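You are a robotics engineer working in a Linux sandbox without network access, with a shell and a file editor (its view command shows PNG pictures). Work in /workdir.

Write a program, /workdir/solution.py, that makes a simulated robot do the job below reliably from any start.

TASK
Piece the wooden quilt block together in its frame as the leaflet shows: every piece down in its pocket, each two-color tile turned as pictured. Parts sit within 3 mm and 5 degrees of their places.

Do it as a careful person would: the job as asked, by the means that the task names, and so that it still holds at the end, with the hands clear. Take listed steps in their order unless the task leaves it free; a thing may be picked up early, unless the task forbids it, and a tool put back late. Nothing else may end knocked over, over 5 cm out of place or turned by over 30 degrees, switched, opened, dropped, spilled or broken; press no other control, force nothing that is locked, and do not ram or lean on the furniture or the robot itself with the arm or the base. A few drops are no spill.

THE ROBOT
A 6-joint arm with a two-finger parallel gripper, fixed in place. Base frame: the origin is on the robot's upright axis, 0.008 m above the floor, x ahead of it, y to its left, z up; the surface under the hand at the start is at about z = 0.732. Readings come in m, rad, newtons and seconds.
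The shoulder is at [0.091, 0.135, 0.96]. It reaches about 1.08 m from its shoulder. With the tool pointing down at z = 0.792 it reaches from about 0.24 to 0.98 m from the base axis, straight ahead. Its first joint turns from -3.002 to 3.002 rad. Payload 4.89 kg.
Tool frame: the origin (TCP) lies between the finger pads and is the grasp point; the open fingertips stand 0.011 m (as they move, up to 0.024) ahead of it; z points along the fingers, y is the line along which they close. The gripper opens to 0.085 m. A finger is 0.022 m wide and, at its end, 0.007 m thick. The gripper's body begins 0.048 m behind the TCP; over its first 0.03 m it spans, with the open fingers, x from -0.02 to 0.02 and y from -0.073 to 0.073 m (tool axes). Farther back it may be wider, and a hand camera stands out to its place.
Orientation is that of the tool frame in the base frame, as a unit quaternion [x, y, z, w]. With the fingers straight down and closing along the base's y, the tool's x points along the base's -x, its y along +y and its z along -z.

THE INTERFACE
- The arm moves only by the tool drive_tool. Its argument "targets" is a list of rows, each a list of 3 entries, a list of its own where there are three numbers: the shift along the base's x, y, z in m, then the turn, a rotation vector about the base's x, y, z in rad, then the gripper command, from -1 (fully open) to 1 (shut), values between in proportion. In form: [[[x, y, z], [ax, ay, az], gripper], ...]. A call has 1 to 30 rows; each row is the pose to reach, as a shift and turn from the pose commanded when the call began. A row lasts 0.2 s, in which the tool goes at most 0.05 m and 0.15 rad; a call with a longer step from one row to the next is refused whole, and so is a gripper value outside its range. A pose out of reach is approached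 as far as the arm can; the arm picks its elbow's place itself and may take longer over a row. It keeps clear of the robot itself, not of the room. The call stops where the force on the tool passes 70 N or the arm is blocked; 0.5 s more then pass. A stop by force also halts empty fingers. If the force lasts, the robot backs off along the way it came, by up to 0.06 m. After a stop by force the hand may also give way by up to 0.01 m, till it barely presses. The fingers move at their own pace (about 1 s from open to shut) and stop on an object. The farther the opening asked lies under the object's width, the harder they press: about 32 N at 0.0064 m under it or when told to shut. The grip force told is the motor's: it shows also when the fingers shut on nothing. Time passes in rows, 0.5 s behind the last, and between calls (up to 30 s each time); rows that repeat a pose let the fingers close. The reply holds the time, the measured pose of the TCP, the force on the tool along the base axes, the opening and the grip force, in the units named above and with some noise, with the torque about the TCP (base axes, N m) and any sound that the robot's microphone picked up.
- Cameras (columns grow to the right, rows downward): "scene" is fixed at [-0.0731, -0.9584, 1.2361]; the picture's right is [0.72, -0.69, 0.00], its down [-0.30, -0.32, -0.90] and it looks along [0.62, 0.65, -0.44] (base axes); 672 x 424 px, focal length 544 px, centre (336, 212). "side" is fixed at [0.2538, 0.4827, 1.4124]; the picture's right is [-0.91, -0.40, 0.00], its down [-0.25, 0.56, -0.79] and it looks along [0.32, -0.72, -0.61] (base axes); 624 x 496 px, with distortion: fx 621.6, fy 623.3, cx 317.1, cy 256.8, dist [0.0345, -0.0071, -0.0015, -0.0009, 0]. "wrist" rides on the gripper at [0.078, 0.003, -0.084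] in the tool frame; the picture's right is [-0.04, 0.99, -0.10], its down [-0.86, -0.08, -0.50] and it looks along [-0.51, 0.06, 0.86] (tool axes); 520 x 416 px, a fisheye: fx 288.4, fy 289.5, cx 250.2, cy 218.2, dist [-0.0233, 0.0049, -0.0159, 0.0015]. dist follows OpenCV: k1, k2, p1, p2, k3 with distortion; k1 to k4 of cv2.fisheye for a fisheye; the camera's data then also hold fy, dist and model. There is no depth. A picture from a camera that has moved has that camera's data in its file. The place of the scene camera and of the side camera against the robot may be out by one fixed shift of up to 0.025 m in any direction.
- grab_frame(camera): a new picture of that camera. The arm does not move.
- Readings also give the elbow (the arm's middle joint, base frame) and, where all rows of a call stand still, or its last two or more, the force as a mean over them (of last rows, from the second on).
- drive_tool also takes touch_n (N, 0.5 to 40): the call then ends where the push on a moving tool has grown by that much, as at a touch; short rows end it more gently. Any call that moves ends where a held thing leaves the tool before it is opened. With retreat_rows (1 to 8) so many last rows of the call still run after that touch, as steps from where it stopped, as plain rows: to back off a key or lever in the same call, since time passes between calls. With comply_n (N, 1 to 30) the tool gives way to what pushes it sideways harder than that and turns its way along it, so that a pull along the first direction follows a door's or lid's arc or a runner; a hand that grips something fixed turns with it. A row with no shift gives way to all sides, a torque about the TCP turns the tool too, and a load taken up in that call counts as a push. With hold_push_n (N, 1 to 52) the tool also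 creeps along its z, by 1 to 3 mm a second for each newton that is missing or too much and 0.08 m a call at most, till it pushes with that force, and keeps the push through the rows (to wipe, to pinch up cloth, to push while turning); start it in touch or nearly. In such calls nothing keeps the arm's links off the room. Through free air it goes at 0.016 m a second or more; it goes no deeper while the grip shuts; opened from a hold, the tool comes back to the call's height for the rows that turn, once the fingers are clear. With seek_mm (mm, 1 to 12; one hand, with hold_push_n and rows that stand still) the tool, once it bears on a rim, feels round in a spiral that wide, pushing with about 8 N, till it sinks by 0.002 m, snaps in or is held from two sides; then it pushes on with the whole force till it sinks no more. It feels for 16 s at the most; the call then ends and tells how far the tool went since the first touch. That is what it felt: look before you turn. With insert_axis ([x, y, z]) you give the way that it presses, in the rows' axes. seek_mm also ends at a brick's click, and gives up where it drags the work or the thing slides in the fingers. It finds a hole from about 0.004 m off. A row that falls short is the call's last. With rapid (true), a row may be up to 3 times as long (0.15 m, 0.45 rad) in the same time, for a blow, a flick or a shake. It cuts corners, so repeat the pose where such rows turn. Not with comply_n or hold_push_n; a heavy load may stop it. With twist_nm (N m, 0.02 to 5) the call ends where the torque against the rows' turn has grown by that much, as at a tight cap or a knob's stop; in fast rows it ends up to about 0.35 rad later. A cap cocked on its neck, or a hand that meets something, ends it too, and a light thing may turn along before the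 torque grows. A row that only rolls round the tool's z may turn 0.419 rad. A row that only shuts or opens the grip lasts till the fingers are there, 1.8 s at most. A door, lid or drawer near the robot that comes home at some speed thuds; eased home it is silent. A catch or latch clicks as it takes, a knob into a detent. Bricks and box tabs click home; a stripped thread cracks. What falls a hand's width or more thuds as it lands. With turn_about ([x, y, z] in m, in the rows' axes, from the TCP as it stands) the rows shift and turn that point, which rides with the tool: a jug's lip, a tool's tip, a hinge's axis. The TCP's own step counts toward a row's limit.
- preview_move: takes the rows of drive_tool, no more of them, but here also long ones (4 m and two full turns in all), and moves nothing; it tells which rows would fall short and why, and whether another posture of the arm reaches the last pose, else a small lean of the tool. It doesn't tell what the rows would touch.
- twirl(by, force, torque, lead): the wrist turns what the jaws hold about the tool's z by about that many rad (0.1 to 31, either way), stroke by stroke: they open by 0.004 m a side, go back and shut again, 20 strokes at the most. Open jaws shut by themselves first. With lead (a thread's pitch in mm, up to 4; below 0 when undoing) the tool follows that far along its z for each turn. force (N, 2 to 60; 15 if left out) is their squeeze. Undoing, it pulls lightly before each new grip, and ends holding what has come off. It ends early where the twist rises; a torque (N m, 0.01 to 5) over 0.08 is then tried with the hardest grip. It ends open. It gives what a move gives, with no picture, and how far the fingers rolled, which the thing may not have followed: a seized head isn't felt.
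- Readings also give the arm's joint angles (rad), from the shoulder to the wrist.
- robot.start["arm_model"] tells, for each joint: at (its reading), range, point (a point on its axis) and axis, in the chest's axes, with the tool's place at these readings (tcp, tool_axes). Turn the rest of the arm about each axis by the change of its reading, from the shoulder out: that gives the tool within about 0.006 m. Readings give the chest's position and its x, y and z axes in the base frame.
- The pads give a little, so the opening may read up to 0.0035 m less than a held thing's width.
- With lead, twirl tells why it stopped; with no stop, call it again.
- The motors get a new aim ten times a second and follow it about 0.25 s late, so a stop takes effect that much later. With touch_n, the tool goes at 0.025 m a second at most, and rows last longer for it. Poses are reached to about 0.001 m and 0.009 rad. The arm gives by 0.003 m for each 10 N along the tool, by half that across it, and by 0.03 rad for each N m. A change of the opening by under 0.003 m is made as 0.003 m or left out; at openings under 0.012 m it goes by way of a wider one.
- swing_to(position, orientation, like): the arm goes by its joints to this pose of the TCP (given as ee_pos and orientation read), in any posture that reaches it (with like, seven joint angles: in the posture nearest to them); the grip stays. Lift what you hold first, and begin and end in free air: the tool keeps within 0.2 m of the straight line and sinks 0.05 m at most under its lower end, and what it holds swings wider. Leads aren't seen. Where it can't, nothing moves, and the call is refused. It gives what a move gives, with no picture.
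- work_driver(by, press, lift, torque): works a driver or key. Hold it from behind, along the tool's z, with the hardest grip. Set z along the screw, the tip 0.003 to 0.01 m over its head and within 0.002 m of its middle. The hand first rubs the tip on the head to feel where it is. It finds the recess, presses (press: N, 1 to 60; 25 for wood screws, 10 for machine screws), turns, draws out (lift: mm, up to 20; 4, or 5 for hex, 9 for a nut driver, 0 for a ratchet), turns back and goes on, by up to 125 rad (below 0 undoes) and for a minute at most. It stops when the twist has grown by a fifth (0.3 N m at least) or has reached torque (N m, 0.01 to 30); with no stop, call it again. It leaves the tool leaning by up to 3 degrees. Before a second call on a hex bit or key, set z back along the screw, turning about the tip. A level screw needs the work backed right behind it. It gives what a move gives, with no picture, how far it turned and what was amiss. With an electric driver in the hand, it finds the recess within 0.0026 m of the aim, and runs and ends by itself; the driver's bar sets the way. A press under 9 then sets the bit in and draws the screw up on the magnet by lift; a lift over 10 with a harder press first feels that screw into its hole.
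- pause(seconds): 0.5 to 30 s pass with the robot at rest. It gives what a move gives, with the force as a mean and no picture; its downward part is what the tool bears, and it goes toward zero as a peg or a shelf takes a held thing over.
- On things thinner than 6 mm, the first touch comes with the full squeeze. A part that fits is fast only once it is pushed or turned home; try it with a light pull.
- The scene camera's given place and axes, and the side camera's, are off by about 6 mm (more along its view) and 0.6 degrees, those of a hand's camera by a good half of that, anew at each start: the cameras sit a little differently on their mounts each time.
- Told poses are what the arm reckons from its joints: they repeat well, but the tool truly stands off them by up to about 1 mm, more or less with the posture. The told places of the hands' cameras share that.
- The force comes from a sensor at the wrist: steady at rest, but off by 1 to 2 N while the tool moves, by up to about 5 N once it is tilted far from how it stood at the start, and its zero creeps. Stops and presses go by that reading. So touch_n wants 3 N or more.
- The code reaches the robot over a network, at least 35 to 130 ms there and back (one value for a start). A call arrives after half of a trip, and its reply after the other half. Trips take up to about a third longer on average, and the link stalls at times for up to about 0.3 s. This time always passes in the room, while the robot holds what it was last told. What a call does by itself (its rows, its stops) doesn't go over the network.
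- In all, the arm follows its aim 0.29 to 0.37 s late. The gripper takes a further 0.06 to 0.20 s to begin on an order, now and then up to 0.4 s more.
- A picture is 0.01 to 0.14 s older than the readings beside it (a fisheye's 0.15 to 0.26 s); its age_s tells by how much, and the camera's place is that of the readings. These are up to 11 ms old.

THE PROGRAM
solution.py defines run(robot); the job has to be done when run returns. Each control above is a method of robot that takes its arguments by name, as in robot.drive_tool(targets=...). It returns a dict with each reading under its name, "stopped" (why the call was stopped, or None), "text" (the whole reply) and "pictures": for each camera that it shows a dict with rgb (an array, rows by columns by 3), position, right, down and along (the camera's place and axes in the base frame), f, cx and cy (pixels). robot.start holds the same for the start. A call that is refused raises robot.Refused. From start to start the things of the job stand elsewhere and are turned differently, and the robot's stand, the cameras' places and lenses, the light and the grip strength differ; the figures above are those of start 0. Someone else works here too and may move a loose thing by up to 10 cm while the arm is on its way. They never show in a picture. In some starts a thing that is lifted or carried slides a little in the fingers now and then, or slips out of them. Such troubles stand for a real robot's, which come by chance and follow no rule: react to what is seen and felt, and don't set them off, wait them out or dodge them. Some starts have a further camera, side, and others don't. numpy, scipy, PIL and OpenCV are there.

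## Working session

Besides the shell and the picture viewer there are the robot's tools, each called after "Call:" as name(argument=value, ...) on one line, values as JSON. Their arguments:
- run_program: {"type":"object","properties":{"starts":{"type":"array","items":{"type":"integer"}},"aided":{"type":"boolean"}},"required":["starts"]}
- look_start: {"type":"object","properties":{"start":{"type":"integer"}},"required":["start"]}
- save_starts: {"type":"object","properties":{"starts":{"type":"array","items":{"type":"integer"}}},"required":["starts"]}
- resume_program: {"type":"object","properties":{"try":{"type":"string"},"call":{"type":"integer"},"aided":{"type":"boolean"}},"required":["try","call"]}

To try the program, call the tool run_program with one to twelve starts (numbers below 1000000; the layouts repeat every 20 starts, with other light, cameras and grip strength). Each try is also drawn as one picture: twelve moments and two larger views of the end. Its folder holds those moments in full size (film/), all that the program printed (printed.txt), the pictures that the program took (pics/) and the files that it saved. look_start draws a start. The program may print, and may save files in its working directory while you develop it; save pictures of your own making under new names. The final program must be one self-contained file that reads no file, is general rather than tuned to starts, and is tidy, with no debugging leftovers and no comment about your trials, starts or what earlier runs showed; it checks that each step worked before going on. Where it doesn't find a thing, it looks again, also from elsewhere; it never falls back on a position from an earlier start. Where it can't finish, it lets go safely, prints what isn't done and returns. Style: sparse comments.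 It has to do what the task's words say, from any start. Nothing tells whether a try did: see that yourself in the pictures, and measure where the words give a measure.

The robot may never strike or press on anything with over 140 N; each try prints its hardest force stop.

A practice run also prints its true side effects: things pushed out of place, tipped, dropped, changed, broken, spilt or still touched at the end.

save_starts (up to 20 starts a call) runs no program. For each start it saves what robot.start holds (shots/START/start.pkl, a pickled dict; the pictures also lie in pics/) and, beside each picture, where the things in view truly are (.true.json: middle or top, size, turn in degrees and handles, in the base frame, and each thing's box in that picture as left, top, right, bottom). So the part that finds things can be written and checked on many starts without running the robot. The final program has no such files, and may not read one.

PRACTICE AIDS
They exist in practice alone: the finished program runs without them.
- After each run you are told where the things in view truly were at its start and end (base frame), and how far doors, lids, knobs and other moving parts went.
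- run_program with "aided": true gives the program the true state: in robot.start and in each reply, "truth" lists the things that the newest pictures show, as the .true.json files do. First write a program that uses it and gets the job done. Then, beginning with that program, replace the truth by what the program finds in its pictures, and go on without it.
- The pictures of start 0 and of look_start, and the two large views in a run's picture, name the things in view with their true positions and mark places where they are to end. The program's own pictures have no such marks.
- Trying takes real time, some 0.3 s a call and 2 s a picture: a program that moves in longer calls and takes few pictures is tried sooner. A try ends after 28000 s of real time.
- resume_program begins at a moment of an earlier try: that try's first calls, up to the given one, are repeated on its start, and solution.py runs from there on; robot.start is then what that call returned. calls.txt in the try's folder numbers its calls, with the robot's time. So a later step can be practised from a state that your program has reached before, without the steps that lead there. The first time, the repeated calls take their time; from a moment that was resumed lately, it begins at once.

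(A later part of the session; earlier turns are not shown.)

View /workdir/runs/005_start1/film.png

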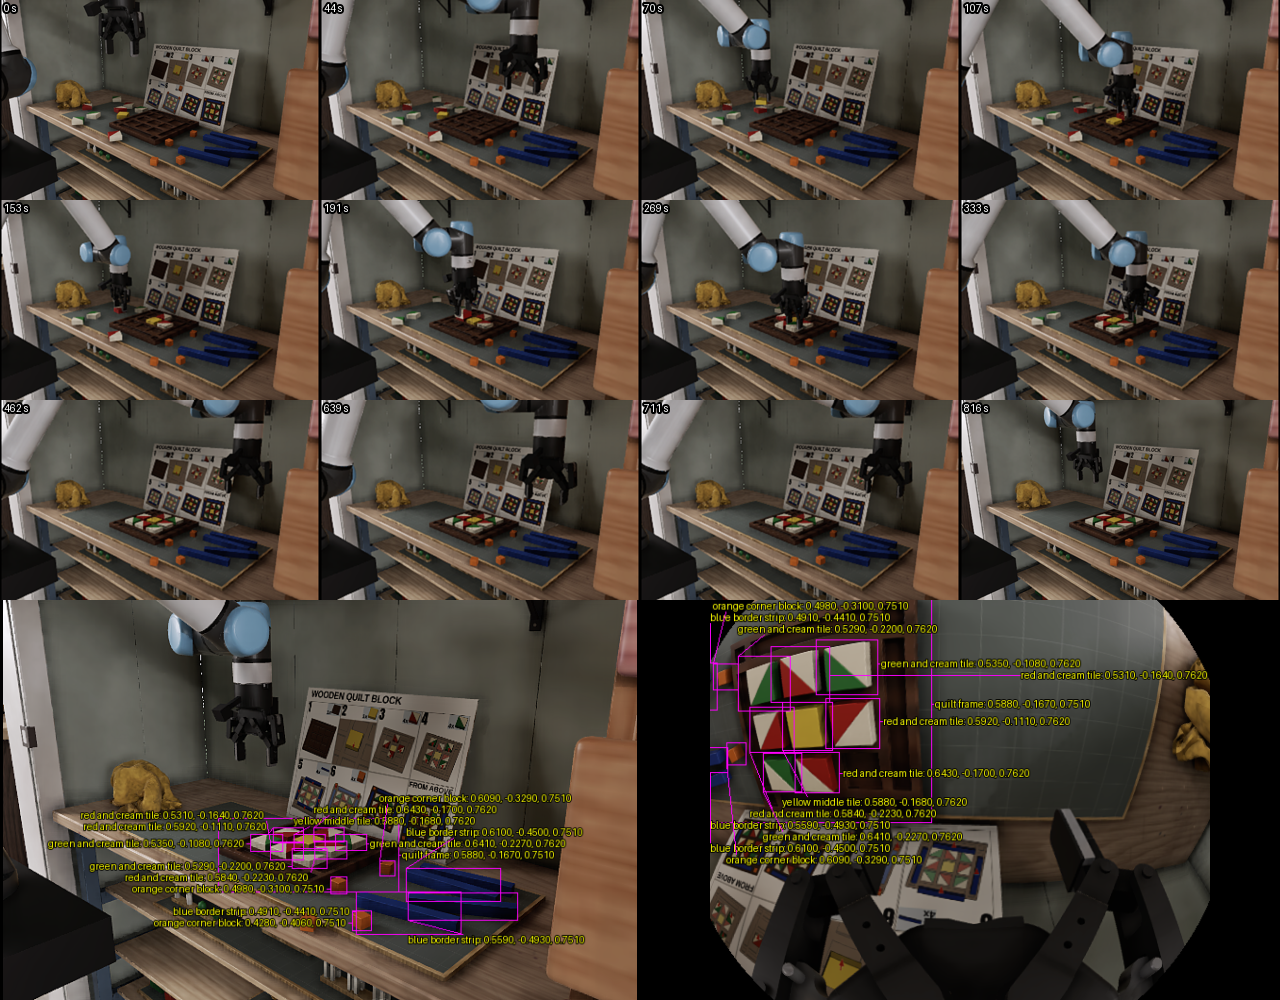

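```bash
cd /workdir && ls -la . src runs && cat build.sh && wc -l src/* && cat src/a_geom.py src/b_frame.py
```

```text
.:
total 148
drwxr-xr-x  8 agent agent  4096 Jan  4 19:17 .
drwxr-xr-x 22 root  root   4096 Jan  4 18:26 ..
drwxr-xr-x  2 agent agent  4096 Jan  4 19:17 __pycache__
-rw-r--r--  1 agent agent    69 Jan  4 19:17 build.sh
-rw-r--r--  1 agent agent  1506 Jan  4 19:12 dev.py
-rw-r--r--  1 agent agent  1008 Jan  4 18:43 insp.py
-rw-r--r--  1 agent agent  1062 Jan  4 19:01 insp2.py
-rw-r--r--  1 agent agent   680 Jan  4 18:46 lib0.py
drwxr-xr-x  2 agent agent  4096 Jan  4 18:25 pics
drwxr-xr-x 10 agent agent  4096 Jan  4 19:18 runs
drwxr-xr-x 42 agent agent  4096 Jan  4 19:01 shots
-rw-r--r--  1 agent agent 69249 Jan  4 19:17 solution.py
drwxr-xr-x  2 agent agent  4096 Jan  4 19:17 src
drwxr-xr-x  3 agent agent  4096 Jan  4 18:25 start0
-rw-r--r--  1 agent agent   784 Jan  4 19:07 t1.py
-rw-r--r--  1 agent agent   368 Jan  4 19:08 t2.py
-rw-r--r--  1 agent agent  1573 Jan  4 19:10 t3.py
-rw-r--r--  1 agent agent  1349 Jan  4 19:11 t4.py
-rw-r--r--  1 agent agent  1310 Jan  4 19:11 t5.py
-rw-r--r--  1 agent agent  1549 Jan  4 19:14 t6.py
-rw-r--r--  1 agent agent  1007 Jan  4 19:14 t7.py

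runs:
total 40
drwxr-xr-x 10 agent agent 4096 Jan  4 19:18 .
drwxr-xr-x  8 agent agent 4096 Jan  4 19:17 ..
drwxr-xr-x  4 agent agent 4096 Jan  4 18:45 002_start0
drwxr-xr-x  4 agent agent 4096 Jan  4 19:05 004_start12
drwxr-xr-x  4 agent agent 4096 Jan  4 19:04 004_start16
drwxr-xr-x  4 agent agent 4096 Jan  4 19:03 004_start19
drwxr-xr-x  4 agent agent 4096 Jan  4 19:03 004_start22
drwxr-xr-x  4 agent agent 4096 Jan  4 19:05 004_start3
drwxr-xr-x  4 agent agent 4096 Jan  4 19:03 004_start5
drwxr-xr-x  4 agent agent 4096 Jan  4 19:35 005_start1

src:
total 88
drwxr-xr-x 2 agent agent  4096 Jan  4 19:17 .
drwxr-xr-x 8 agent agent  4096 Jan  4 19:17 ..
-rw-r--r-- 1 agent agent  8908 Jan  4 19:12 a_geom.py
-rw-r--r-- 1 agent agent  7550 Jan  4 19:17 b_frame.py
-rw-r--r-- 1 agent agent 11960 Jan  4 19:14 c_piece.py
-rw-r--r-- 1 agent agent  6710 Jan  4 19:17 d_leaflet.py
-rw-r--r-- 1 agent agent  5134 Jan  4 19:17 e_arm.py
-rw-r--r-- 1 agent agent 26965 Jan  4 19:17 f_job.py
-rw-r--r-- 1 agent agent  2022 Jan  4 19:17 z_dev.py
cat src/[a-z]_*.py > solution.py && python -m py_compile solution.py
  216 src/a_geom.py
  150 src/b_frame.py
  225 src/c_piece.py
  126 src/d_leaflet.py
  110 src/e_arm.py
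  520 src/f_job.py
   42 src/z_dev.py
 1389 total
"""Pieces a wooden quilt block together in its frame, as the leaflet behind it shows."""
import itertools

import cv2
import numpy as np
from scipy import ndimage
from scipy.spatial.transform import Rotation

# Proportions of the set in m; one scale factor for all of them is measured on the frame.
FRAME_HALF = 0.124
PITCH = 0.058
BORDER = 0.104
TILE = 0.044
BAR = 0.020
STRIP = 0.160
THICK = 0.019
PLAY = 0.0007
POCKET_DEPTH = 0.006
BENCH_Z = 0.732

MAX_GAP = 0.085
UP = np.array([0.0, 0.0, 1.0])
DOWN = np.diag([-1.0, 1.0, -1.0])
CORNERS = np.array(list(itertools.product((-1.0, 1.0), repeat=3)))
SQUARE = np.array([[1.0, 1.0], [-1.0, 1.0], [-1.0, -1.0], [1.0, -1.0]])


def rot(vector):
    return cv2.Rodrigues(np.asarray(vector, float))[0]


def rot_z(angle):
    return rot([0.0, 0.0, angle])


def rotvec(matrix):
    return Rotation.from_matrix(matrix).as_rotvec()


def unit(v):
    return v / (np.linalg.norm(v, axis=-1, keepdims=True) + 1e-12)


def wrap(angle, period=2 * np.pi):
    return (angle + period / 2) % period - period / 2


def tip_reach(gap):
    """How far the fingertips stand ahead of the TCP; they swing on an arc."""
    return np.sqrt(0.0571 ** 2 - (gap / 2 - 0.006) ** 2) - 0.0328


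class Box:
    def __init__(self, centre, axes, half):
        self.centre = np.array(centre, float)
        self.axes = np.array(axes, float)
        self.half = np.array(half, float)

    def world(self, points):
        return np.asarray(points) @ self.axes.T + self.centre

    def local(self, points):
        return (np.asarray(points) - self.centre) @ self.axes

    def corners(self):
        return self.world(CORNERS * self.half)

    def distance(self, points):
        q = np.abs(self.local(points)) - self.half
        return np.linalg.norm(np.maximum(q, 0), axis=-1) + np.minimum(q.max(-1), 0)

    def hides(self, eye, points, margin=0.0):
        origin = self.local(eye)
        way = self.local(points) - origin
        way = np.where(np.abs(way) < 1e-9, 1e-9, way)
        a, b = (-self.half - margin - origin) / way, (self.half + margin - origin) / way
        enter, leave = np.minimum(a, b).max(-1), np.maximum(a, b).min(-1)
        return (enter < leave) & (enter < 1) & (leave > 0)


def finger_boxes(position, axes, gap):
    tip, inner = tip_reach(gap), gap / 2
    spans = [((-0.04, -0.045, -0.14), (0.04, 0.045, -0.058))]
    for side in (-1, 1):
        spans += [((-0.011, side * inner, tip - 0.04), (0.011, side * (inner + 0.008), tip)),
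                  ((-0.009, side * inner, tip - 0.04), (0.009, side * (inner + 0.015), tip - 0.015)),
                  ((-0.018, side * inner, -0.09), (0.018, side * (inner + 0.033), tip - 0.038)),
                  ((-0.018, side * inner, -0.09), (0.018, side * 0.073, tip - 0.052))]
    return [Box(position + axes @ np.add(a, b) / 2, axes, np.abs(np.subtract(b, a)) / 2) for a, b in spans]


class View:
    """A picture with its camera; `mount` corrects the told camera pose."""

    def __init__(self, picture, mount=np.zeros(6), hand=None):
        self.rgb = np.asarray(picture["rgb"], np.float32)
        self.told_eye = np.array(picture["position"], float)
        u, _, vt = np.linalg.svd(np.array([picture[k] for k in ("right", "down", "along")], float).T)
        self.told_axes = u @ vt
        self.focal = np.array([picture["f"], picture.get("fy", picture["f"])], float)
        self.middle = np.array([picture["cx"], picture["cy"]], float)
        self.dist = np.array(picture.get("dist", np.zeros(5)), float)
        self.fisheye = picture.get("model") == "fisheye"
        self.hand = hand
        self.blockers = finger_boxes(*hand) if hand else []
        self.remount(mount)

    def remount(self, mount):
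        self.eye = self.told_eye + self.told_axes @ mount[:3]
        self.axes = self.told_axes @ rot(mount[3:])

    def bend(self, t):
        k, t2 = self.dist, t * t
        if self.fisheye:
            return 1 + t2 * (k[0] + t2 * (k[1] + t2 * (k[2] + t2 * k[3])))
        return 1 + t2 * (k[0] + t2 * k[1])

    def project(self, points):
        d = (points - self.eye) @ self.axes
        r = np.hypot(d[..., 0], d[..., 1]) + 1e-12
        t = np.arctan2(r, d[..., 2]) if self.fisheye else r / np.maximum(d[..., 2], 1e-3)
        return self.middle + self.focal * d[..., :2] * (t * self.bend(np.minimum(t, 1.2)) / r)[..., None]

    def rays(self, pixels):
        m = (np.asarray(pixels, float) - self.middle) / self.focal
        bent = t = np.linalg.norm(m, axis=-1) + 1e-12
        for _ in range(8):
            t = bent / self.bend(np.minimum(t, 1.2))
        angle = t if self.fisheye else np.arctan(t)
        d = np.concatenate([m * (np.sin(angle) / bent)[..., None], np.cos(angle)[..., None]], -1)
        return d @ self.axes.T

    def on_level(self, pixels, z):
        d = self.rays(pixels)
        return self.eye + d * ((z - self.eye[2]) / np.minimum(d[..., 2], -1e-3))[..., None]

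    def sees(self, points, others=(), margin=0.002):
        pixels = self.project(points)
        ok = ((pixels > 4) & (pixels < np.array(self.rgb.shape[1::-1]) - 5)).all(-1)
        if self.fisheye:
            ok &= unit(points - self.eye) @ self.axes[:, 2] > np.cos(0.93)
        for box in itertools.chain(self.blockers, others):
            ok &= ~box.hides(self.eye, points, margin)
        return ok

    def sample(self, pixels, image=None):
        image = self.rgb if image is None else image
        flat = np.asarray(pixels, np.float32).reshape(-1, 2)
        n = len(flat)
        grid = np.resize(flat, (n // 512 + 1, 512, 2))
        out = cv2.remap(image, grid, None, cv2.INTER_LINEAR, borderMode=cv2.BORDER_REPLICATE)
        return out.reshape((-1,) + image.shape[2:])[:n].reshape(pixels.shape[:-1] + image.shape[2:])

    def colour_at(self, points):
        return self.sample(self.project(points))


def trace_edges(view, points, spans, outward, reach, darker=None, inside=None):
    """Looks up to `reach` px across short model edges (point +- span) for the edge in the picture.

    `darker` marks edges at which the picture has to darken outward; `inside` gives the colour expected
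    on each edge's inner side. Returns the pixels found, the outward normals and the contrasts.
    """
    line = view.project(points[:, None] + np.linspace(-0.85, 0.85, 7)[:, None] * spans[:, None])
    along = unit(line[:, -1] - line[:, 0])
    normal = np.stack([-along[:, 1], along[:, 0]], -1)
    normal[((view.project(points + 0.001 * outward) - line[:, 3]) * normal).sum(-1) < 0] *= -1
    steps = np.arange(-reach - 3, reach + 3.01, 0.5)
    profile = view.sample(line[:, :, None] + steps[:, None] * normal[:, None, None]).mean(1)
    slope = 2 * ndimage.gaussian_filter1d(profile, 1.4, axis=1, order=1, mode="nearest")
    strength = np.linalg.norm(slope, axis=-1)
    if darker is not None:
        strength[darker] = np.maximum(-slope[darker] @ [0.8, 0.5, 0.3], 0)
    mid = strength[:, 1:-1]
    peak = (mid >= strength[:, :-2]) & (mid > strength[:, 2:]) & (np.abs(steps[1:-1]) <= reach)
    merit = peak * mid * np.exp(-0.5 * (steps[1:-1] / (0.7 * reach)) ** 2)
    if inside is not None:
        unlike = np.linalg.norm(np.roll(profile, 4, 1) - inside[:, None], axis=-1)
        unlike /= 0.3 * np.linalg.norm(inside, axis=-1, keepdims=True) + 5
        merit /= 1 + unlike[:, 1:-1] ** 2
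    best, rows = np.argmax(merit, 1), np.arange(len(points))
    a, b, c = (strength[rows, best + k] for k in range(3))
    shift = steps[best + 1] + 0.25 * np.clip((a - c) / np.minimum(a - 2 * b + c, -1e-6), -1, 1)
    return line[:, 3] + shift[:, None] * normal, normal, b * peak[rows, best]


def robust_fit(residuals, start, spread, softness, centre=None, rounds=3):
    """Gauss-Newton with Cauchy weights on pixel residuals and a Gaussian prior (centre, spread)."""
    x = np.array(start, float)
    centre = x.copy() if centre is None else centre
    for _ in range(rounds):
        r = residuals(x)
        jac = np.stack([(residuals(x + 1e-5 * e) - r) / 1e-5 for e in np.eye(len(x))], 1)
        step = np.zeros(len(x))
        for _ in range(4):
            weight = 1 / (softness ** 2 + (r + jac @ step) ** 2)
            information = (jac.T * weight) @ jac + np.diag(spread ** -2.0)
            step = -np.linalg.solve(information, (jac.T * weight) @ r + (x - centre) / spread ** 2)
        x = x + step
    return x, np.sqrt(np.diag(np.linalg.inv(information)))


def hsv(rgb):
    out = cv2.cvtColor(np.asarray(rgb, np.float32).reshape(-1, 1, 3), cv2.COLOR_RGB2HSV).reshape(np.shape(rgb))
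    return np.where(out[..., 0] > 300, out[..., 0] - 360, out[..., 0]), out[..., 1], out[..., 2]


def ramp(x, zero, one):
    return np.clip((x - zero) / (one - zero), 0, 1)


def level_grid(low, high, z, step):
    x, y = np.meshgrid(np.arange(low[0], high[0], step), np.arange(low[1], high[1], step), indexing="ij")
    return np.stack([x, y, np.full_like(x, z)], -1)


def pocket_table():
    """Pockets by (i, j), i counting away from the robot and j to its left: middle and half size."""
    middle = {-2: -BORDER, -1: -PITCH, 0: 0.0, 1: PITCH, 2: BORDER}
    sizes = {key: (TILE, TILE) for key in itertools.product((-1, 0, 1), repeat=2)}
    sizes.update({key: (BAR, BAR) for key in itertools.product((-2, 2), repeat=2)})
    sizes.update({(-2, 0): (BAR, STRIP), (2, 0): (BAR, STRIP), (0, -2): (STRIP, BAR), (0, 2): (STRIP, BAR)})
    return {(i, j): (np.array([middle[i], middle[j]]), np.array(size) / 2) for (i, j), size in sizes.items()}


POCKETS = pocket_table()


def frame_edges():
    """Short stretches of the frame's top edges: middles, half spans, sides that drop off, and owners."""
    outlines = [(key, middle, half + PLAY, -1) for key, (middle, half) in POCKETS.items()]
    outlines.append((None, np.zeros(2), np.full(2, FRAME_HALF), 1))
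    points, spans, drops, owners = [], [], [], []
    for key, middle, half, outward in outlines:
        for axis, side in itertools.product((0, 1), (-1, 1)):
            across, along = np.eye(3)[axis], np.eye(3)[1 - axis]
            length = half[1 - axis] - 0.002
            count = max(3, int(round(length / 0.004)))
            for t in (2 * np.arange(count) + 1) / count - 1:
                points.append(np.append(middle, 0) + side * half[axis] * across + t * length * along)
                spans.append(along * length / count)
                drops.append(side * outward * across)
                owners.append(key)
    return np.array(points), np.array(spans), np.array(drops), owners


EDGE_POINTS, EDGE_SPANS, EDGE_DROPS, EDGE_OWNERS = frame_edges()


class Frame:
    """The frame's top face; pose holds x, y, z, yaw and the scale of the set."""

    def __init__(self, pose):
        self.pose = np.array(pose, float)
        self.centre, self.yaw, self.scale = self.pose[:3], self.pose[3], self.pose[4]
        self.axes = rot_z(self.yaw)
        self.top = self.pose[2]
        self.foot = self.top - THICK * self.scale

    def world(self, points):
        return self.scale * np.asarray(points) @ self.axes.T + self.centre

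    def beside(self, offset):
        return self.centre + self.axes @ np.asarray(offset, float)

    def box(self):
        return Box(self.world([0, 0, -THICK / 2]), self.axes, self.scale * np.array([FRAME_HALF, FRAME_HALF, THICK / 2]))

    def seat(self, key):
        """The room that a piece takes up when it is down in this pocket."""
        middle, half = POCKETS[key]
        return Box(self.world(np.append(middle, THICK / 2 - POCKET_DEPTH)), self.axes,
                   self.scale * np.append(half, THICK / 2))


def find_frame(view, near=None):
    """Matches the frame's lattice against the picture laid flat, anywhere or close to `near`: (score, frame)."""
    if near is None:
        step, scales, yaws = 0.003, np.arange(0.88, 1.13, 0.06), np.radians(np.arange(-44, 45, 4))
        grid = level_grid((0.0, -0.95), (1.15, 0.75), BENCH_Z + 1.5 * THICK, step)
    else:
        step, scales, yaws = 0.002, near.scale * np.arange(0.955, 1.05, 0.015), near.yaw + np.radians([-1.5, 0, 1.5])
        grid = level_grid(near.centre - 0.2, near.centre + 0.2, near.top, step)
    seen = view.sees(grid)
    flat = view.sample(view.project(grid), cv2.GaussianBlur(view.rgb, (0, 0), 0.8))
    red, green, blue = np.moveaxis(flat + 4, -1, 0)
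    brown = np.clip((red / green - 1.1) / 0.25, 0, 1) * (red > blue) * np.clip((150 - red) / 40, 0, 1)
    brown = np.where(seen, brown, 0.4).astype(np.float32)
    ridge = np.log(red) - cv2.GaussianBlur(np.log(red), (0, 0), 0.009 / step)
    ridge = (np.clip(ridge / 0.2, -1, 1) * seen).astype(np.float32)
    radius = int((0.21 if near is None else 0.18) / step)
    patch = level_grid((-radius * step,) * 2, ((radius + 0.5) * step,) * 2, 0, step)
    best = (-np.inf, None)
    for scale, yaw in itertools.product(scales, yaws):
        x, y = np.moveaxis((patch @ rot_z(yaw))[..., :2] / scale, -1, 0)
        out = np.maximum(np.abs(x), np.abs(y)) - FRAME_HALF
        depth = np.max([np.minimum(h[0] - np.abs(x - m[0]), h[1] - np.abs(y - m[1])) for m, h in POCKETS.values()], 0)
        ribs, ring, rims = (out < 0) & (depth < 0), (out > 0.003) & (out < 0.018), (depth > 0) & (depth < 0.008)
        score = sum(cv2.matchTemplate(image, np.float32(ribs / ribs.sum() - other / other.sum()), cv2.TM_CCORR)
                    for image, other in ((brown, ring), (ridge, rims)))
        i, j = np.unravel_index(np.argmax(score), score.shape)
        if score[i, j] > best[0]:
            best = (score[i, j], Frame([*grid[i + radius, j + radius], yaw, scale]))
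    return best


def frame_marks(view, frame, reach, filled=(), others=(), near=None):
    """Finds the frame's visible edges in a view: model points, pixels, normals and the count looked for."""
    points, drops = frame.world(EDGE_POINTS), EDGE_DROPS @ frame.axes.T
    outer = np.array([key is None for key in EDGE_OWNERS])
    use = np.array([key not in filled for key in EDGE_OWNERS])
    facing = (unit(view.eye - points) * drops).sum(-1)
    use &= (facing < -0.01) | ((facing > 0.3) & ~outer & CREASE)
    if near is not None:
        use &= near.distance(points) < 0.07
    use[use] = view.sees(points[use], [frame.seat(key) for key in filled] + list(others))
    if not use.any():
        return np.zeros((0, 3)), np.zeros((0, 2)), np.zeros((0, 2)), 0
    spans = frame.scale * EDGE_SPANS[use] @ frame.axes.T
    pixels, normals, contrast = trace_edges(view, points[use], spans, drops[use], reach, darker=~outer[use])
    good = contrast > 1.0
    return EDGE_POINTS[use][good], pixels[good], normals[good], use.sum()

CREASE = False

def mark_errors(view, frame, marks):
    points, pixels, normals, _ = marks
    return ((view.project(frame.world(points)) - pixels) * normals).sum(-1)


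def fit_frame(view, frame, spread, reaches, **scene):
    """Refines the frame in one view. Returns it with the share of its edges that were found in place."""
    prior = frame.pose
    for reach in reaches:
        marks = frame_marks(view, frame, reach, **scene)
        if len(marks[0]) < 8:
            return frame, 0.0
        pose, _ = robust_fit(lambda x: mark_errors(view, Frame(x), marks), frame.pose, np.array(spread),
                             0.2 * reach, prior, 2)
        frame = Frame(pose)
    return frame, np.sum(np.abs(mark_errors(view, frame, marks)) < 0.8) / marks[3]


def calibrate(views, frame):
    """Fits the frame and the hand camera's mount to views from several sides: (frame, mount, share in place)."""
    def residuals(x):
        for view in views:
            view.remount(x[5:11])
        return np.concatenate([mark_errors(view, Frame(x[:5]), m) for view, m in zip(views, marks)]) + x[11]

    marks = []
    for view in views:
        alone, _ = fit_frame(view, find_frame(view, frame)[1], (0.02, 0.02, 0.02, 0.1, 1e-4), (6, 4, 3))
        marks.append(frame_marks(view, alone, 3))
    x = prior = np.concatenate([frame.pose, np.zeros(7)])
    spread = np.array([0.05, 0.05, 0.05, 0.2, 0.2] + [0.001] * 3 + [0.002] * 3 + [0.5])
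    for softness in (8, 2):
        x, _ = robust_fit(residuals, x, 4 * spread, softness, prior)
    for reach in (3, 2, 2):
        marks = [frame_marks(view, Frame(x[:5]), reach) for view in views]
        x, _ = robust_fit(residuals, x, spread, 0.2 * reach, prior, 2)
    residuals(x)
    frame = Frame(x[:5])
    return frame, x[5:11], [np.sum(np.abs(mark_errors(v, frame, m)) < 1) / max(m[3], 1) for v, m in zip(views, marks)]
```

```bash
cd /workdir && cat src/c_piece.py src/e_arm.py
```

```text
WHITE = 160.0
HUES = {"red": (-25, 14), "green": (90, 165), "yellow": (40, 68), "blue": (205, 255), "orange": (14, 33)}
LEAST_CHROMA = {"red": 25, "green": 13, "yellow": 40, "blue": 25, "orange": 45}
OUTLINES = {"blue": (STRIP, BAR), "orange": (BAR, BAR)}
CREAM_GAIN = {"red": 1.3, "green": 1.7}


class Piece(Box):
    """A piece, named by its colour. A two-colour tile is coloured where x + y > 0 in its own axes."""

    def __init__(self, kind, centre, axes, scale, quality=0.0):
        super().__init__(centre, axes, scale * np.array([*OUTLINES.get(kind, (TILE, TILE)), THICK]) / 2)
        self.kind, self.scale, self.quality = kind, scale, quality

    def posed(self, centre, axes):
        return Piece(self.kind, centre, axes, self.scale, self.quality)

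    def nudged(self, x):
        return self.posed(self.centre + self.axes @ x[:3], self.axes @ rot(x[3:]))

    def tilt(self):
        return np.arccos(np.clip(self.axes[2, 2], -1, 1))

    def top_points(self, count=6):
        g = np.linspace(-0.72, 0.72, count)
        return np.array([(x, y, 1.0) for x in g for y in g if self.kind not in CREAM_GAIN or abs(x + y) > 0.2])


def piece_edges(piece, view):
    """Stretches of the piece's edges that face the camera: middles, half spans, outward ways, creases."""
    eye, half, basis = piece.local(view.eye), piece.half, np.eye(3)
    pixel = np.linalg.norm(eye) / view.focal[0]
    lines = []
    for k, (sa, sb) in itertools.product(range(3), SQUARE):
        a, b = (k + 1) % 3, (k + 2) % 3
        middle = sa * half[a] * basis[a] + sb * half[b] * basis[b]
        sight = unit((eye - middle) * (1 - basis[k]))
        width_a, width_b = 2 * half[b] * sa * sight[a] / pixel, 2 * half[a] * sb * sight[b] / pixel
        if max(width_a, width_b) > 3.5 and not 0.3 < min(width_a, width_b) < 3.5:
            outward = sb * basis[b] if width_a > width_b else sa * basis[a]
            lines.append((middle, basis[k], half[k], outward, min(width_a, width_b) > 1))
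    if piece.kind in CREAM_GAIN:
        lines.append((np.sign(eye[2]) * half * UP, unit(np.array([1.0, -1.0, 0.0])), 1.2 * half[0],
                      unit(np.array([1.0, 1.0, 0.0])), False))
    rows = []
    for index, (middle, along, length, outward, crease) in enumerate(lines):
        length -= 0.0015
        count = max(2, int(round(length / max(0.0022, 3 * pixel))))
        rows += [(middle + t * length * along, along * length / count, outward, crease, index)
                 for t in (2 * np.arange(count) + 1) / count - 1]
    return [np.array(column) for column in zip(*rows)]


class PieceMarks:
    """Where the visible edges of a piece lie in a view."""

    def __init__(self, view, piece, reach, others=()):
        self.view, self.count = view, 0
        edges = piece_edges(piece, view)
        use = view.sees(piece.world(edges[0]), others, 0.001) if edges else np.zeros(0, bool)
        if not use.any():
            return
        self.points, spans, outward, self.crease, self.line = (column[use] for column in edges)
        inside = view.colour_at(piece.world(self.points - 0.007 * outward))
        self.pixels, self.normals, contrast = trace_edges(view, piece.world(self.points), spans @ piece.axes.T,
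                                                          outward @ piece.axes.T, reach, inside=inside)
        self.weight = np.where(self.crease, 0.5 * (contrast > 1.5), contrast > 2.5)
        self.count = np.count_nonzero(self.weight)

    def errors(self, piece):
        if not self.count:
            return np.zeros(0)
        return self.weight * ((self.view.project(piece.world(self.points)) - self.pixels) * self.normals).sum(-1)

    def support(self, piece):
        """How much of each outline edge lies in place and parts two clearly different colours, on average."""
        if not self.count or self.crease.all():
            return 0.0
        inner, outer = (self.view.sample(self.pixels + shift * self.normals) for shift in (-2.5, 2.5))
        step = np.linalg.norm(inner - outer, axis=-1) / (np.linalg.norm(inner, axis=-1) + 10)
        good = (self.weight > 0) * (np.abs(self.errors(piece)) < 1.0) * ramp(step, 0.12, 0.27)
        return np.mean([good[self.line == k].mean() for k in np.unique(self.line[~self.crease])])


def colour_share(view, piece, others=()):
    """The share of the piece's upper face that shows the right colours; None where it is hidden."""
    spots = piece.top_points()
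    use = view.sees(piece.world(spots * piece.half), others, 0.001)
    if use.mean() < 0.35:
        return None
    hue, saturation, value = hsv(view.colour_at(piece.world(spots * piece.half))[use])
    low, high = HUES[piece.kind]
    right = (hue > low - 4) & (hue < high + 4) & (saturation > 0.25)
    right &= saturation * value > 0.7 * LEAST_CHROMA[piece.kind]
    if piece.kind in CREAM_GAIN:
        right = np.where(spots[use, 0] + spots[use, 1] > 0, right, (saturation < 0.3) & (value > 0.25 * WHITE))
    return right.mean()


def fit_piece(views, piece, spread, reaches, others=()):
    """Fits the piece's pose to its edges; its quality tells how well edges and colours then agree."""
    def residuals(x):
        moved = piece.nudged(x)
        return np.concatenate([m.errors(moved) for m in marks])

    x = np.zeros(6)
    for reach in reaches:
        marks = [PieceMarks(view, piece.nudged(x), reach, others) for view in views]
        if sum(m.count for m in marks) < 6:
            return Piece(piece.kind, piece.centre, piece.axes, piece.scale)
        x, _ = robust_fit(residuals, x, np.array(spread), 0.2 * reach, np.zeros(6), 2)
    fitted = piece.nudged(x)
    fitted.quality = min(m.support(fitted) * (colour_share(m.view, fitted, others) or 0) for m in marks)
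    return fitted


def chroma_map(rgb, kind):
    hue, saturation, value = hsv(rgb)
    low, high = HUES[kind]
    return saturation * value * ramp(hue, low - 3, low + 1) * ramp(hue, high + 3, high - 1) * ramp(saturation, 0.3, 0.45)


def match_piece(view, kind, seed, chroma, scale, taken):
    """Best flat pose for a piece around the point `seed` on its top, by matching its silhouette."""
    step = 0.002 if kind == "blue" else 0.0015
    model = Piece(kind, seed - UP * scale * THICK / 2, np.eye(3), scale)
    size = np.linalg.norm(model.half[:2])
    radius, slack = int((size + 0.028) / step), int(size / step)
    extent = (radius + slack) * step
    pixels = view.project(level_grid(seed - extent, seed + extent + step / 2, seed[2], step))
    flat, free = view.sample(pixels), 1 - view.sample(pixels, taken)
    layers = [ramp(chroma_map(flat, kind) / chroma, *((0.4, 0.7) if kind in ("yellow", "orange") else (0.15, 0.4)))]
    parts = [CORNERS]
    if kind in CREAM_GAIN:
        cream = CREAM_GAIN[kind] * flat[radius + slack, radius + slack].max()
        layers.append(ramp(flat.min(-1) / cream, 0.42, 0.7) * ramp(hsv(flat)[1], 0.38, 0.25))
        parts = [CORNERS[side * CORNERS[:, :2].sum(1) >= 0] for side in (1, -1)]
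    turns = {"blue": (180, 2.5), "yellow": (90, 6), "orange": (90, 9)}.get(kind, (360, 6))
    best = (-np.inf, None)
    for yaw in np.radians(np.arange(0, *turns)):
        model.axes = rot_z(yaw)
        masks = [np.zeros((2 * radius + 1,) * 2, np.float32) for _ in parts]
        for top_only, k in itertools.product((False, True), range(len(parts))):
            corners = parts[k][parts[k][:, 2] > 0] if top_only else parts[k]
            sight = model.world(corners * model.half) - view.eye
            spots = view.eye + sight * (seed[2] - view.eye[2]) / sight[:, 2:]
            outline = cv2.convexHull(np.int32(8 * ((spots - seed)[:, 1::-1] / step + radius)))
            for m, mask in enumerate(masks):
                cv2.fillConvexPoly(mask, outline, float(m == k), shift=3)
        score = 0
        for layer, mask in zip(layers, masks):
            ring = cv2.dilate(mask, np.ones((7, 7))) - mask
            kernel = mask / (mask.sum() + 1) - 0.7 * ring / (ring.sum() + 1)
            score = score + cv2.matchTemplate(np.float32(layer * free), kernel, cv2.TM_CCORR) / len(parts)
        i, j = np.unravel_index(np.argmax(score), score.shape)
        if score[i, j] > best[0]:
            best = (score[i, j], model.posed(model.centre + step * np.array([i - slack, j - slack, 0]), model.axes))
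    return best


def slide_strip(view, strip):
    """Moves a strip along its length to where it covers most blue."""
    shifts = np.arange(-0.03, 0.0301, 0.001)
    spine = np.array([(x, 0, z) for x in np.linspace(-1, 1, 161) for z in (-1, 1)]) * strip.half
    points = strip.world(spine + shifts[:, None, None] * [1, 0, 0])
    blue = ramp(chroma_map(view.colour_at(points), "blue"), 5, 15)
    cover = np.where(view.sees(points), blue, 1).sum(1)
    return strip.nudged(np.array([shifts[cover > cover.max() - 1.5].mean(), 0, 0, 0, 0, 0]))


def settle_piece(view, guess, others=()):
    """Fits a loose piece in one view: lying flat, unless a tilt explains its edges clearly better."""
    level, free = (0.01, 0.01, 0.003, 1e-4, 1e-4, 0.2), (0.01, 0.01, 0.004, 0.15, 0.15, 0.2)
    if guess.kind == "blue":
        guess = slide_strip(view, fit_piece([view], guess, level, (6, 4), others))
    flat = fit_piece([view], guess, level, (6, 4, 3, 2), others)
    if flat.quality > 0.95:
        return flat
    tilted = fit_piece([view], guess, free, (8, 6, 4, 3, 2, 2), others)
    return tilted if tilted.quality > flat.quality + 0.08 else flat


def silhouette(view, box):
    mask = np.zeros(view.rgb.shape[:2], np.float32)
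    for x in np.linspace(-0.8, 0.8, 5):
        outline = view.project(box.world((CORNERS * [0.2, 1, 1] + [x, 0, 0]) * box.half))
        cv2.fillConvexPoly(mask, cv2.convexHull(np.int32(outline.round())), 1.0)
    return mask


def find_pieces(view, frame, kinds, known=(), screens=()):
    """Loose pieces of these kinds in a view, apart from the `known` ones and what lies behind `screens`."""
    smooth = cv2.GaussianBlur(view.rgb, (0, 0), 1.0)
    rows, columns = smooth.shape[:2]
    coarse = np.stack(np.meshgrid(np.arange(1.5, columns, 4), np.arange(1.5, rows, 4)), -1)
    ground = view.on_level(coarse, frame.top)
    usable = view.sees(ground, screens) & (np.linalg.norm((ground - view.eye)[..., :2], axis=-1)
                                           < 1.25 * (view.eye[2] - frame.top))
    usable = cv2.resize(np.float32(usable), (columns, rows))
    found = []
    for kind in kinds:
        taken = sum((silhouette(view, box) for box in known), np.zeros((rows, columns), np.float32)).clip(0, 1)
        core = int(view.focal[0] * (0.016 if kind == "yellow" else 0.007) / (view.eye[2] - frame.top))
        chroma = chroma_map(smooth, kind) * usable * (1 - cv2.dilate(taken, np.ones((5, 5))))
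        seeds = cv2.erode(chroma, cv2.getStructuringElement(cv2.MORPH_ELLIPSE, (core | 1,) * 2))
        for _ in range(12):
            _, strength, _, pixel = cv2.minMaxLoc(seeds)
            if strength < LEAST_CHROMA[kind]:
                break
            over_frame = frame.box().distance(view.on_level(pixel, frame.top + THICK) - THICK * UP) < 0.01
            matches = [match_piece(view, kind, view.on_level(pixel, frame.top + lift), strength, frame.scale, taken)
                       for lift in ((0, 0.016, 0.03) if over_frame else (0,))]
            fits = [settle_piece(view, guess) for score, guess in matches if score > 0.4]
            piece = max(fits, key=lambda p: p.quality, default=None)
            cv2.circle(seeds, pixel, 2 * core, 0.0, -1)
            if piece and piece.quality > 0.5 and -0.03 < piece.centre[2] - frame.top < 0.04:
                shape = silhouette(view, piece)
                if (shape * taken).sum() < 0.4 * shape.sum():
                    taken = np.maximum(taken, shape)
                    seeds *= 1 - cv2.dilate(shape, np.ones((5, 5)))
                    piece.quality *= view.sees(piece.corners(), screens).mean() ** 0.5
                    found.append(piece)
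    return found


class Trouble(Exception):
    """A step did not work out."""


def pointing(yaw, lean=(0.0, 0.0, 0.0)):
    return rot(lean) @ rot_z(yaw) @ DOWN


def yaw_and_lean(axes):
    across = np.cross(UP, -axes[:, 2])
    lean = unit(across) * np.arctan2(np.linalg.norm(across), -axes[2, 2])
    upright = rot(-lean) @ axes @ DOWN
    return np.arctan2(upright[1, 0], upright[0, 0]), lean


def between(start, end, stride=0.045):
    """Poses from start to end, a row apart. The yaw never wraps, which keeps the wrist within its range."""
    (yaw0, lean0), (yaw1, lean1) = yaw_and_lean(start[1]), yaw_and_lean(end[1])
    turn = np.hypot(yaw1 - yaw0, np.linalg.norm(lean1 - lean0))
    count = int(np.ceil(max(np.linalg.norm(end[0] - start[0]) / stride, turn / 0.125, 1)))
    return [(start[0] + t * (end[0] - start[0]), pointing(yaw0 + t * (yaw1 - yaw0), lean0 + t * (lean1 - lean0)))
            for t in np.arange(1, count + 1) / count]


def surface_points(box, step=0.005):
    lines = [np.linspace(-h, h, int(np.ceil(2 * h / step)) + 1) for h in box.half]
    points = np.array(list(itertools.product(*lines)))
    return box.world(points[(np.abs(points) > box.half - 1e-9).any(1)])


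class Arm:
    def __init__(self, robot):
        self.robot = robot
        self.grip = -1.0
        self.mount = np.zeros(6)
        self.gain = np.ones(3, np.float32)
        self.read(robot.start)
        camera = View(robot.start["pictures"]["wrist"])
        self.camera = (camera.eye - 0.015 * camera.axes[:, 2] - self.position) @ self.axes

    def read(self, reply):
        self.position = np.array(reply["ee_pos"], float)
        self.axes = Rotation.from_quat(reply["orientation"]).as_matrix()
        self.gap = float(np.clip(reply["finger_gap"], 0, MAX_GAP))
        self.force = np.array(reply["force"], float)

    @property
    def pose(self):
        return self.position, self.axes

    def follow(self, poses, **options):
        """Drives through the poses, one to a row. Returns why it was stopped, if it was."""
        for first in range(0, len(poses), 22):
            rows = [[(p - self.position).tolist(), rotvec(axes @ self.axes.T).tolist(), self.grip]
                    for p, axes in poses[first:first + 22]]
            if np.linalg.norm(rows[0][0]) > 0.05 or np.linalg.norm(rows[0][1]) > 0.15:
                return "fell short"
            reply = self.robot.drive_tool(targets=rows, **options)
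            self.read(reply)
            if reply["stopped"]:
                return reply["stopped"]
        return None

    def move(self, *waypoints):
        """Goes through free air and comes to rest, so that a picture may follow."""
        poses = [self.pose]
        for waypoint in waypoints:
            poses += between(poses[-1], waypoint)
        stopped = self.follow(poses[1:] + poses[-1:] * 2)
        if stopped or np.linalg.norm(self.position - poses[-1][0]) > 0.006:
            raise Trouble(f"a move ended early ({stopped or 'out of reach'})")

    def feel(self, position, axes, force, stride=0.004):
        """Goes there slowly, stopping at a touch. Tells whether it was stopped."""
        poses = between(self.pose, (position, axes), stride)
        return bool(self.follow(poses + poses[-1:] * 2, touch_n=force))

    def set_gap(self, gap):
        self.grip = float(np.clip(1 - 2 * gap / MAX_GAP, -1, 1))
        self.follow([self.pose] * 3)

    def look(self):
        view = View(self.robot.grab_frame(camera="wrist")["pictures"]["wrist"], self.mount, (*self.pose, self.gap))
        view.rgb = view.rgb * self.gain
        return view

    def hand_points(self, gap):
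        """Points on the skin of the fingertips and of the rest of the hand, in the tool's axes."""
        tip, inner = tip_reach(gap), gap / 2
        tips = [surface_points(Box((0, side * (inner + 0.0035), tip - 0.009), np.eye(3), (0.011, 0.0035, 0.009)), 0.004)
                for side in (-1, 1)]
        outline = np.array([(0.011, inner + 0.008, tip - 0.018), (0.011, inner + 0.015, tip - 0.024),
                            (0.012, inner + 0.017, tip - 0.038), (0.014, inner + 0.031, tip - 0.047),
                            (0.014, 0.063 + 0.1 * gap, -0.062), (0.014, 0.065 + 0.06 * gap, -0.072),
                            (0.014, 0.060 + 0.1 * gap, -0.085)])
        line = np.concatenate([np.linspace(a, b, 4) for a, b in zip(outline, outline[1:])])
        body = [line * [x, y, 1] for x in (-1, 0, 1) for y in (-1, 1)]
        ring = np.array([(np.cos(a), np.sin(a), 0) for a in np.arange(16) * np.pi / 8])
        body += [ring * radius - UP * back for radius, back in ((0.038, 0.07), (0.04, 0.11), (0.042, 0.16), (0.055, 0.22))]
        ball = unit(np.array([p for p in itertools.product((-1, 0, 1), repeat=3) if any(p)]))
        return np.concatenate(tips), np.concatenate(body + [self.camera + 0.033 * ball])


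def wrist_allows(position, axes):
    yaw, lean = yaw_and_lean(axes)
    x, y = position[0] - 0.06, position[1]
    first_joint = np.arctan2(y, x) - np.arcsin(min(0.134 / np.hypot(x, y), 1))
    return abs(yaw) < 2.4 and abs(yaw - first_joint) < 2.8 and np.linalg.norm(lean) < 0.9
```

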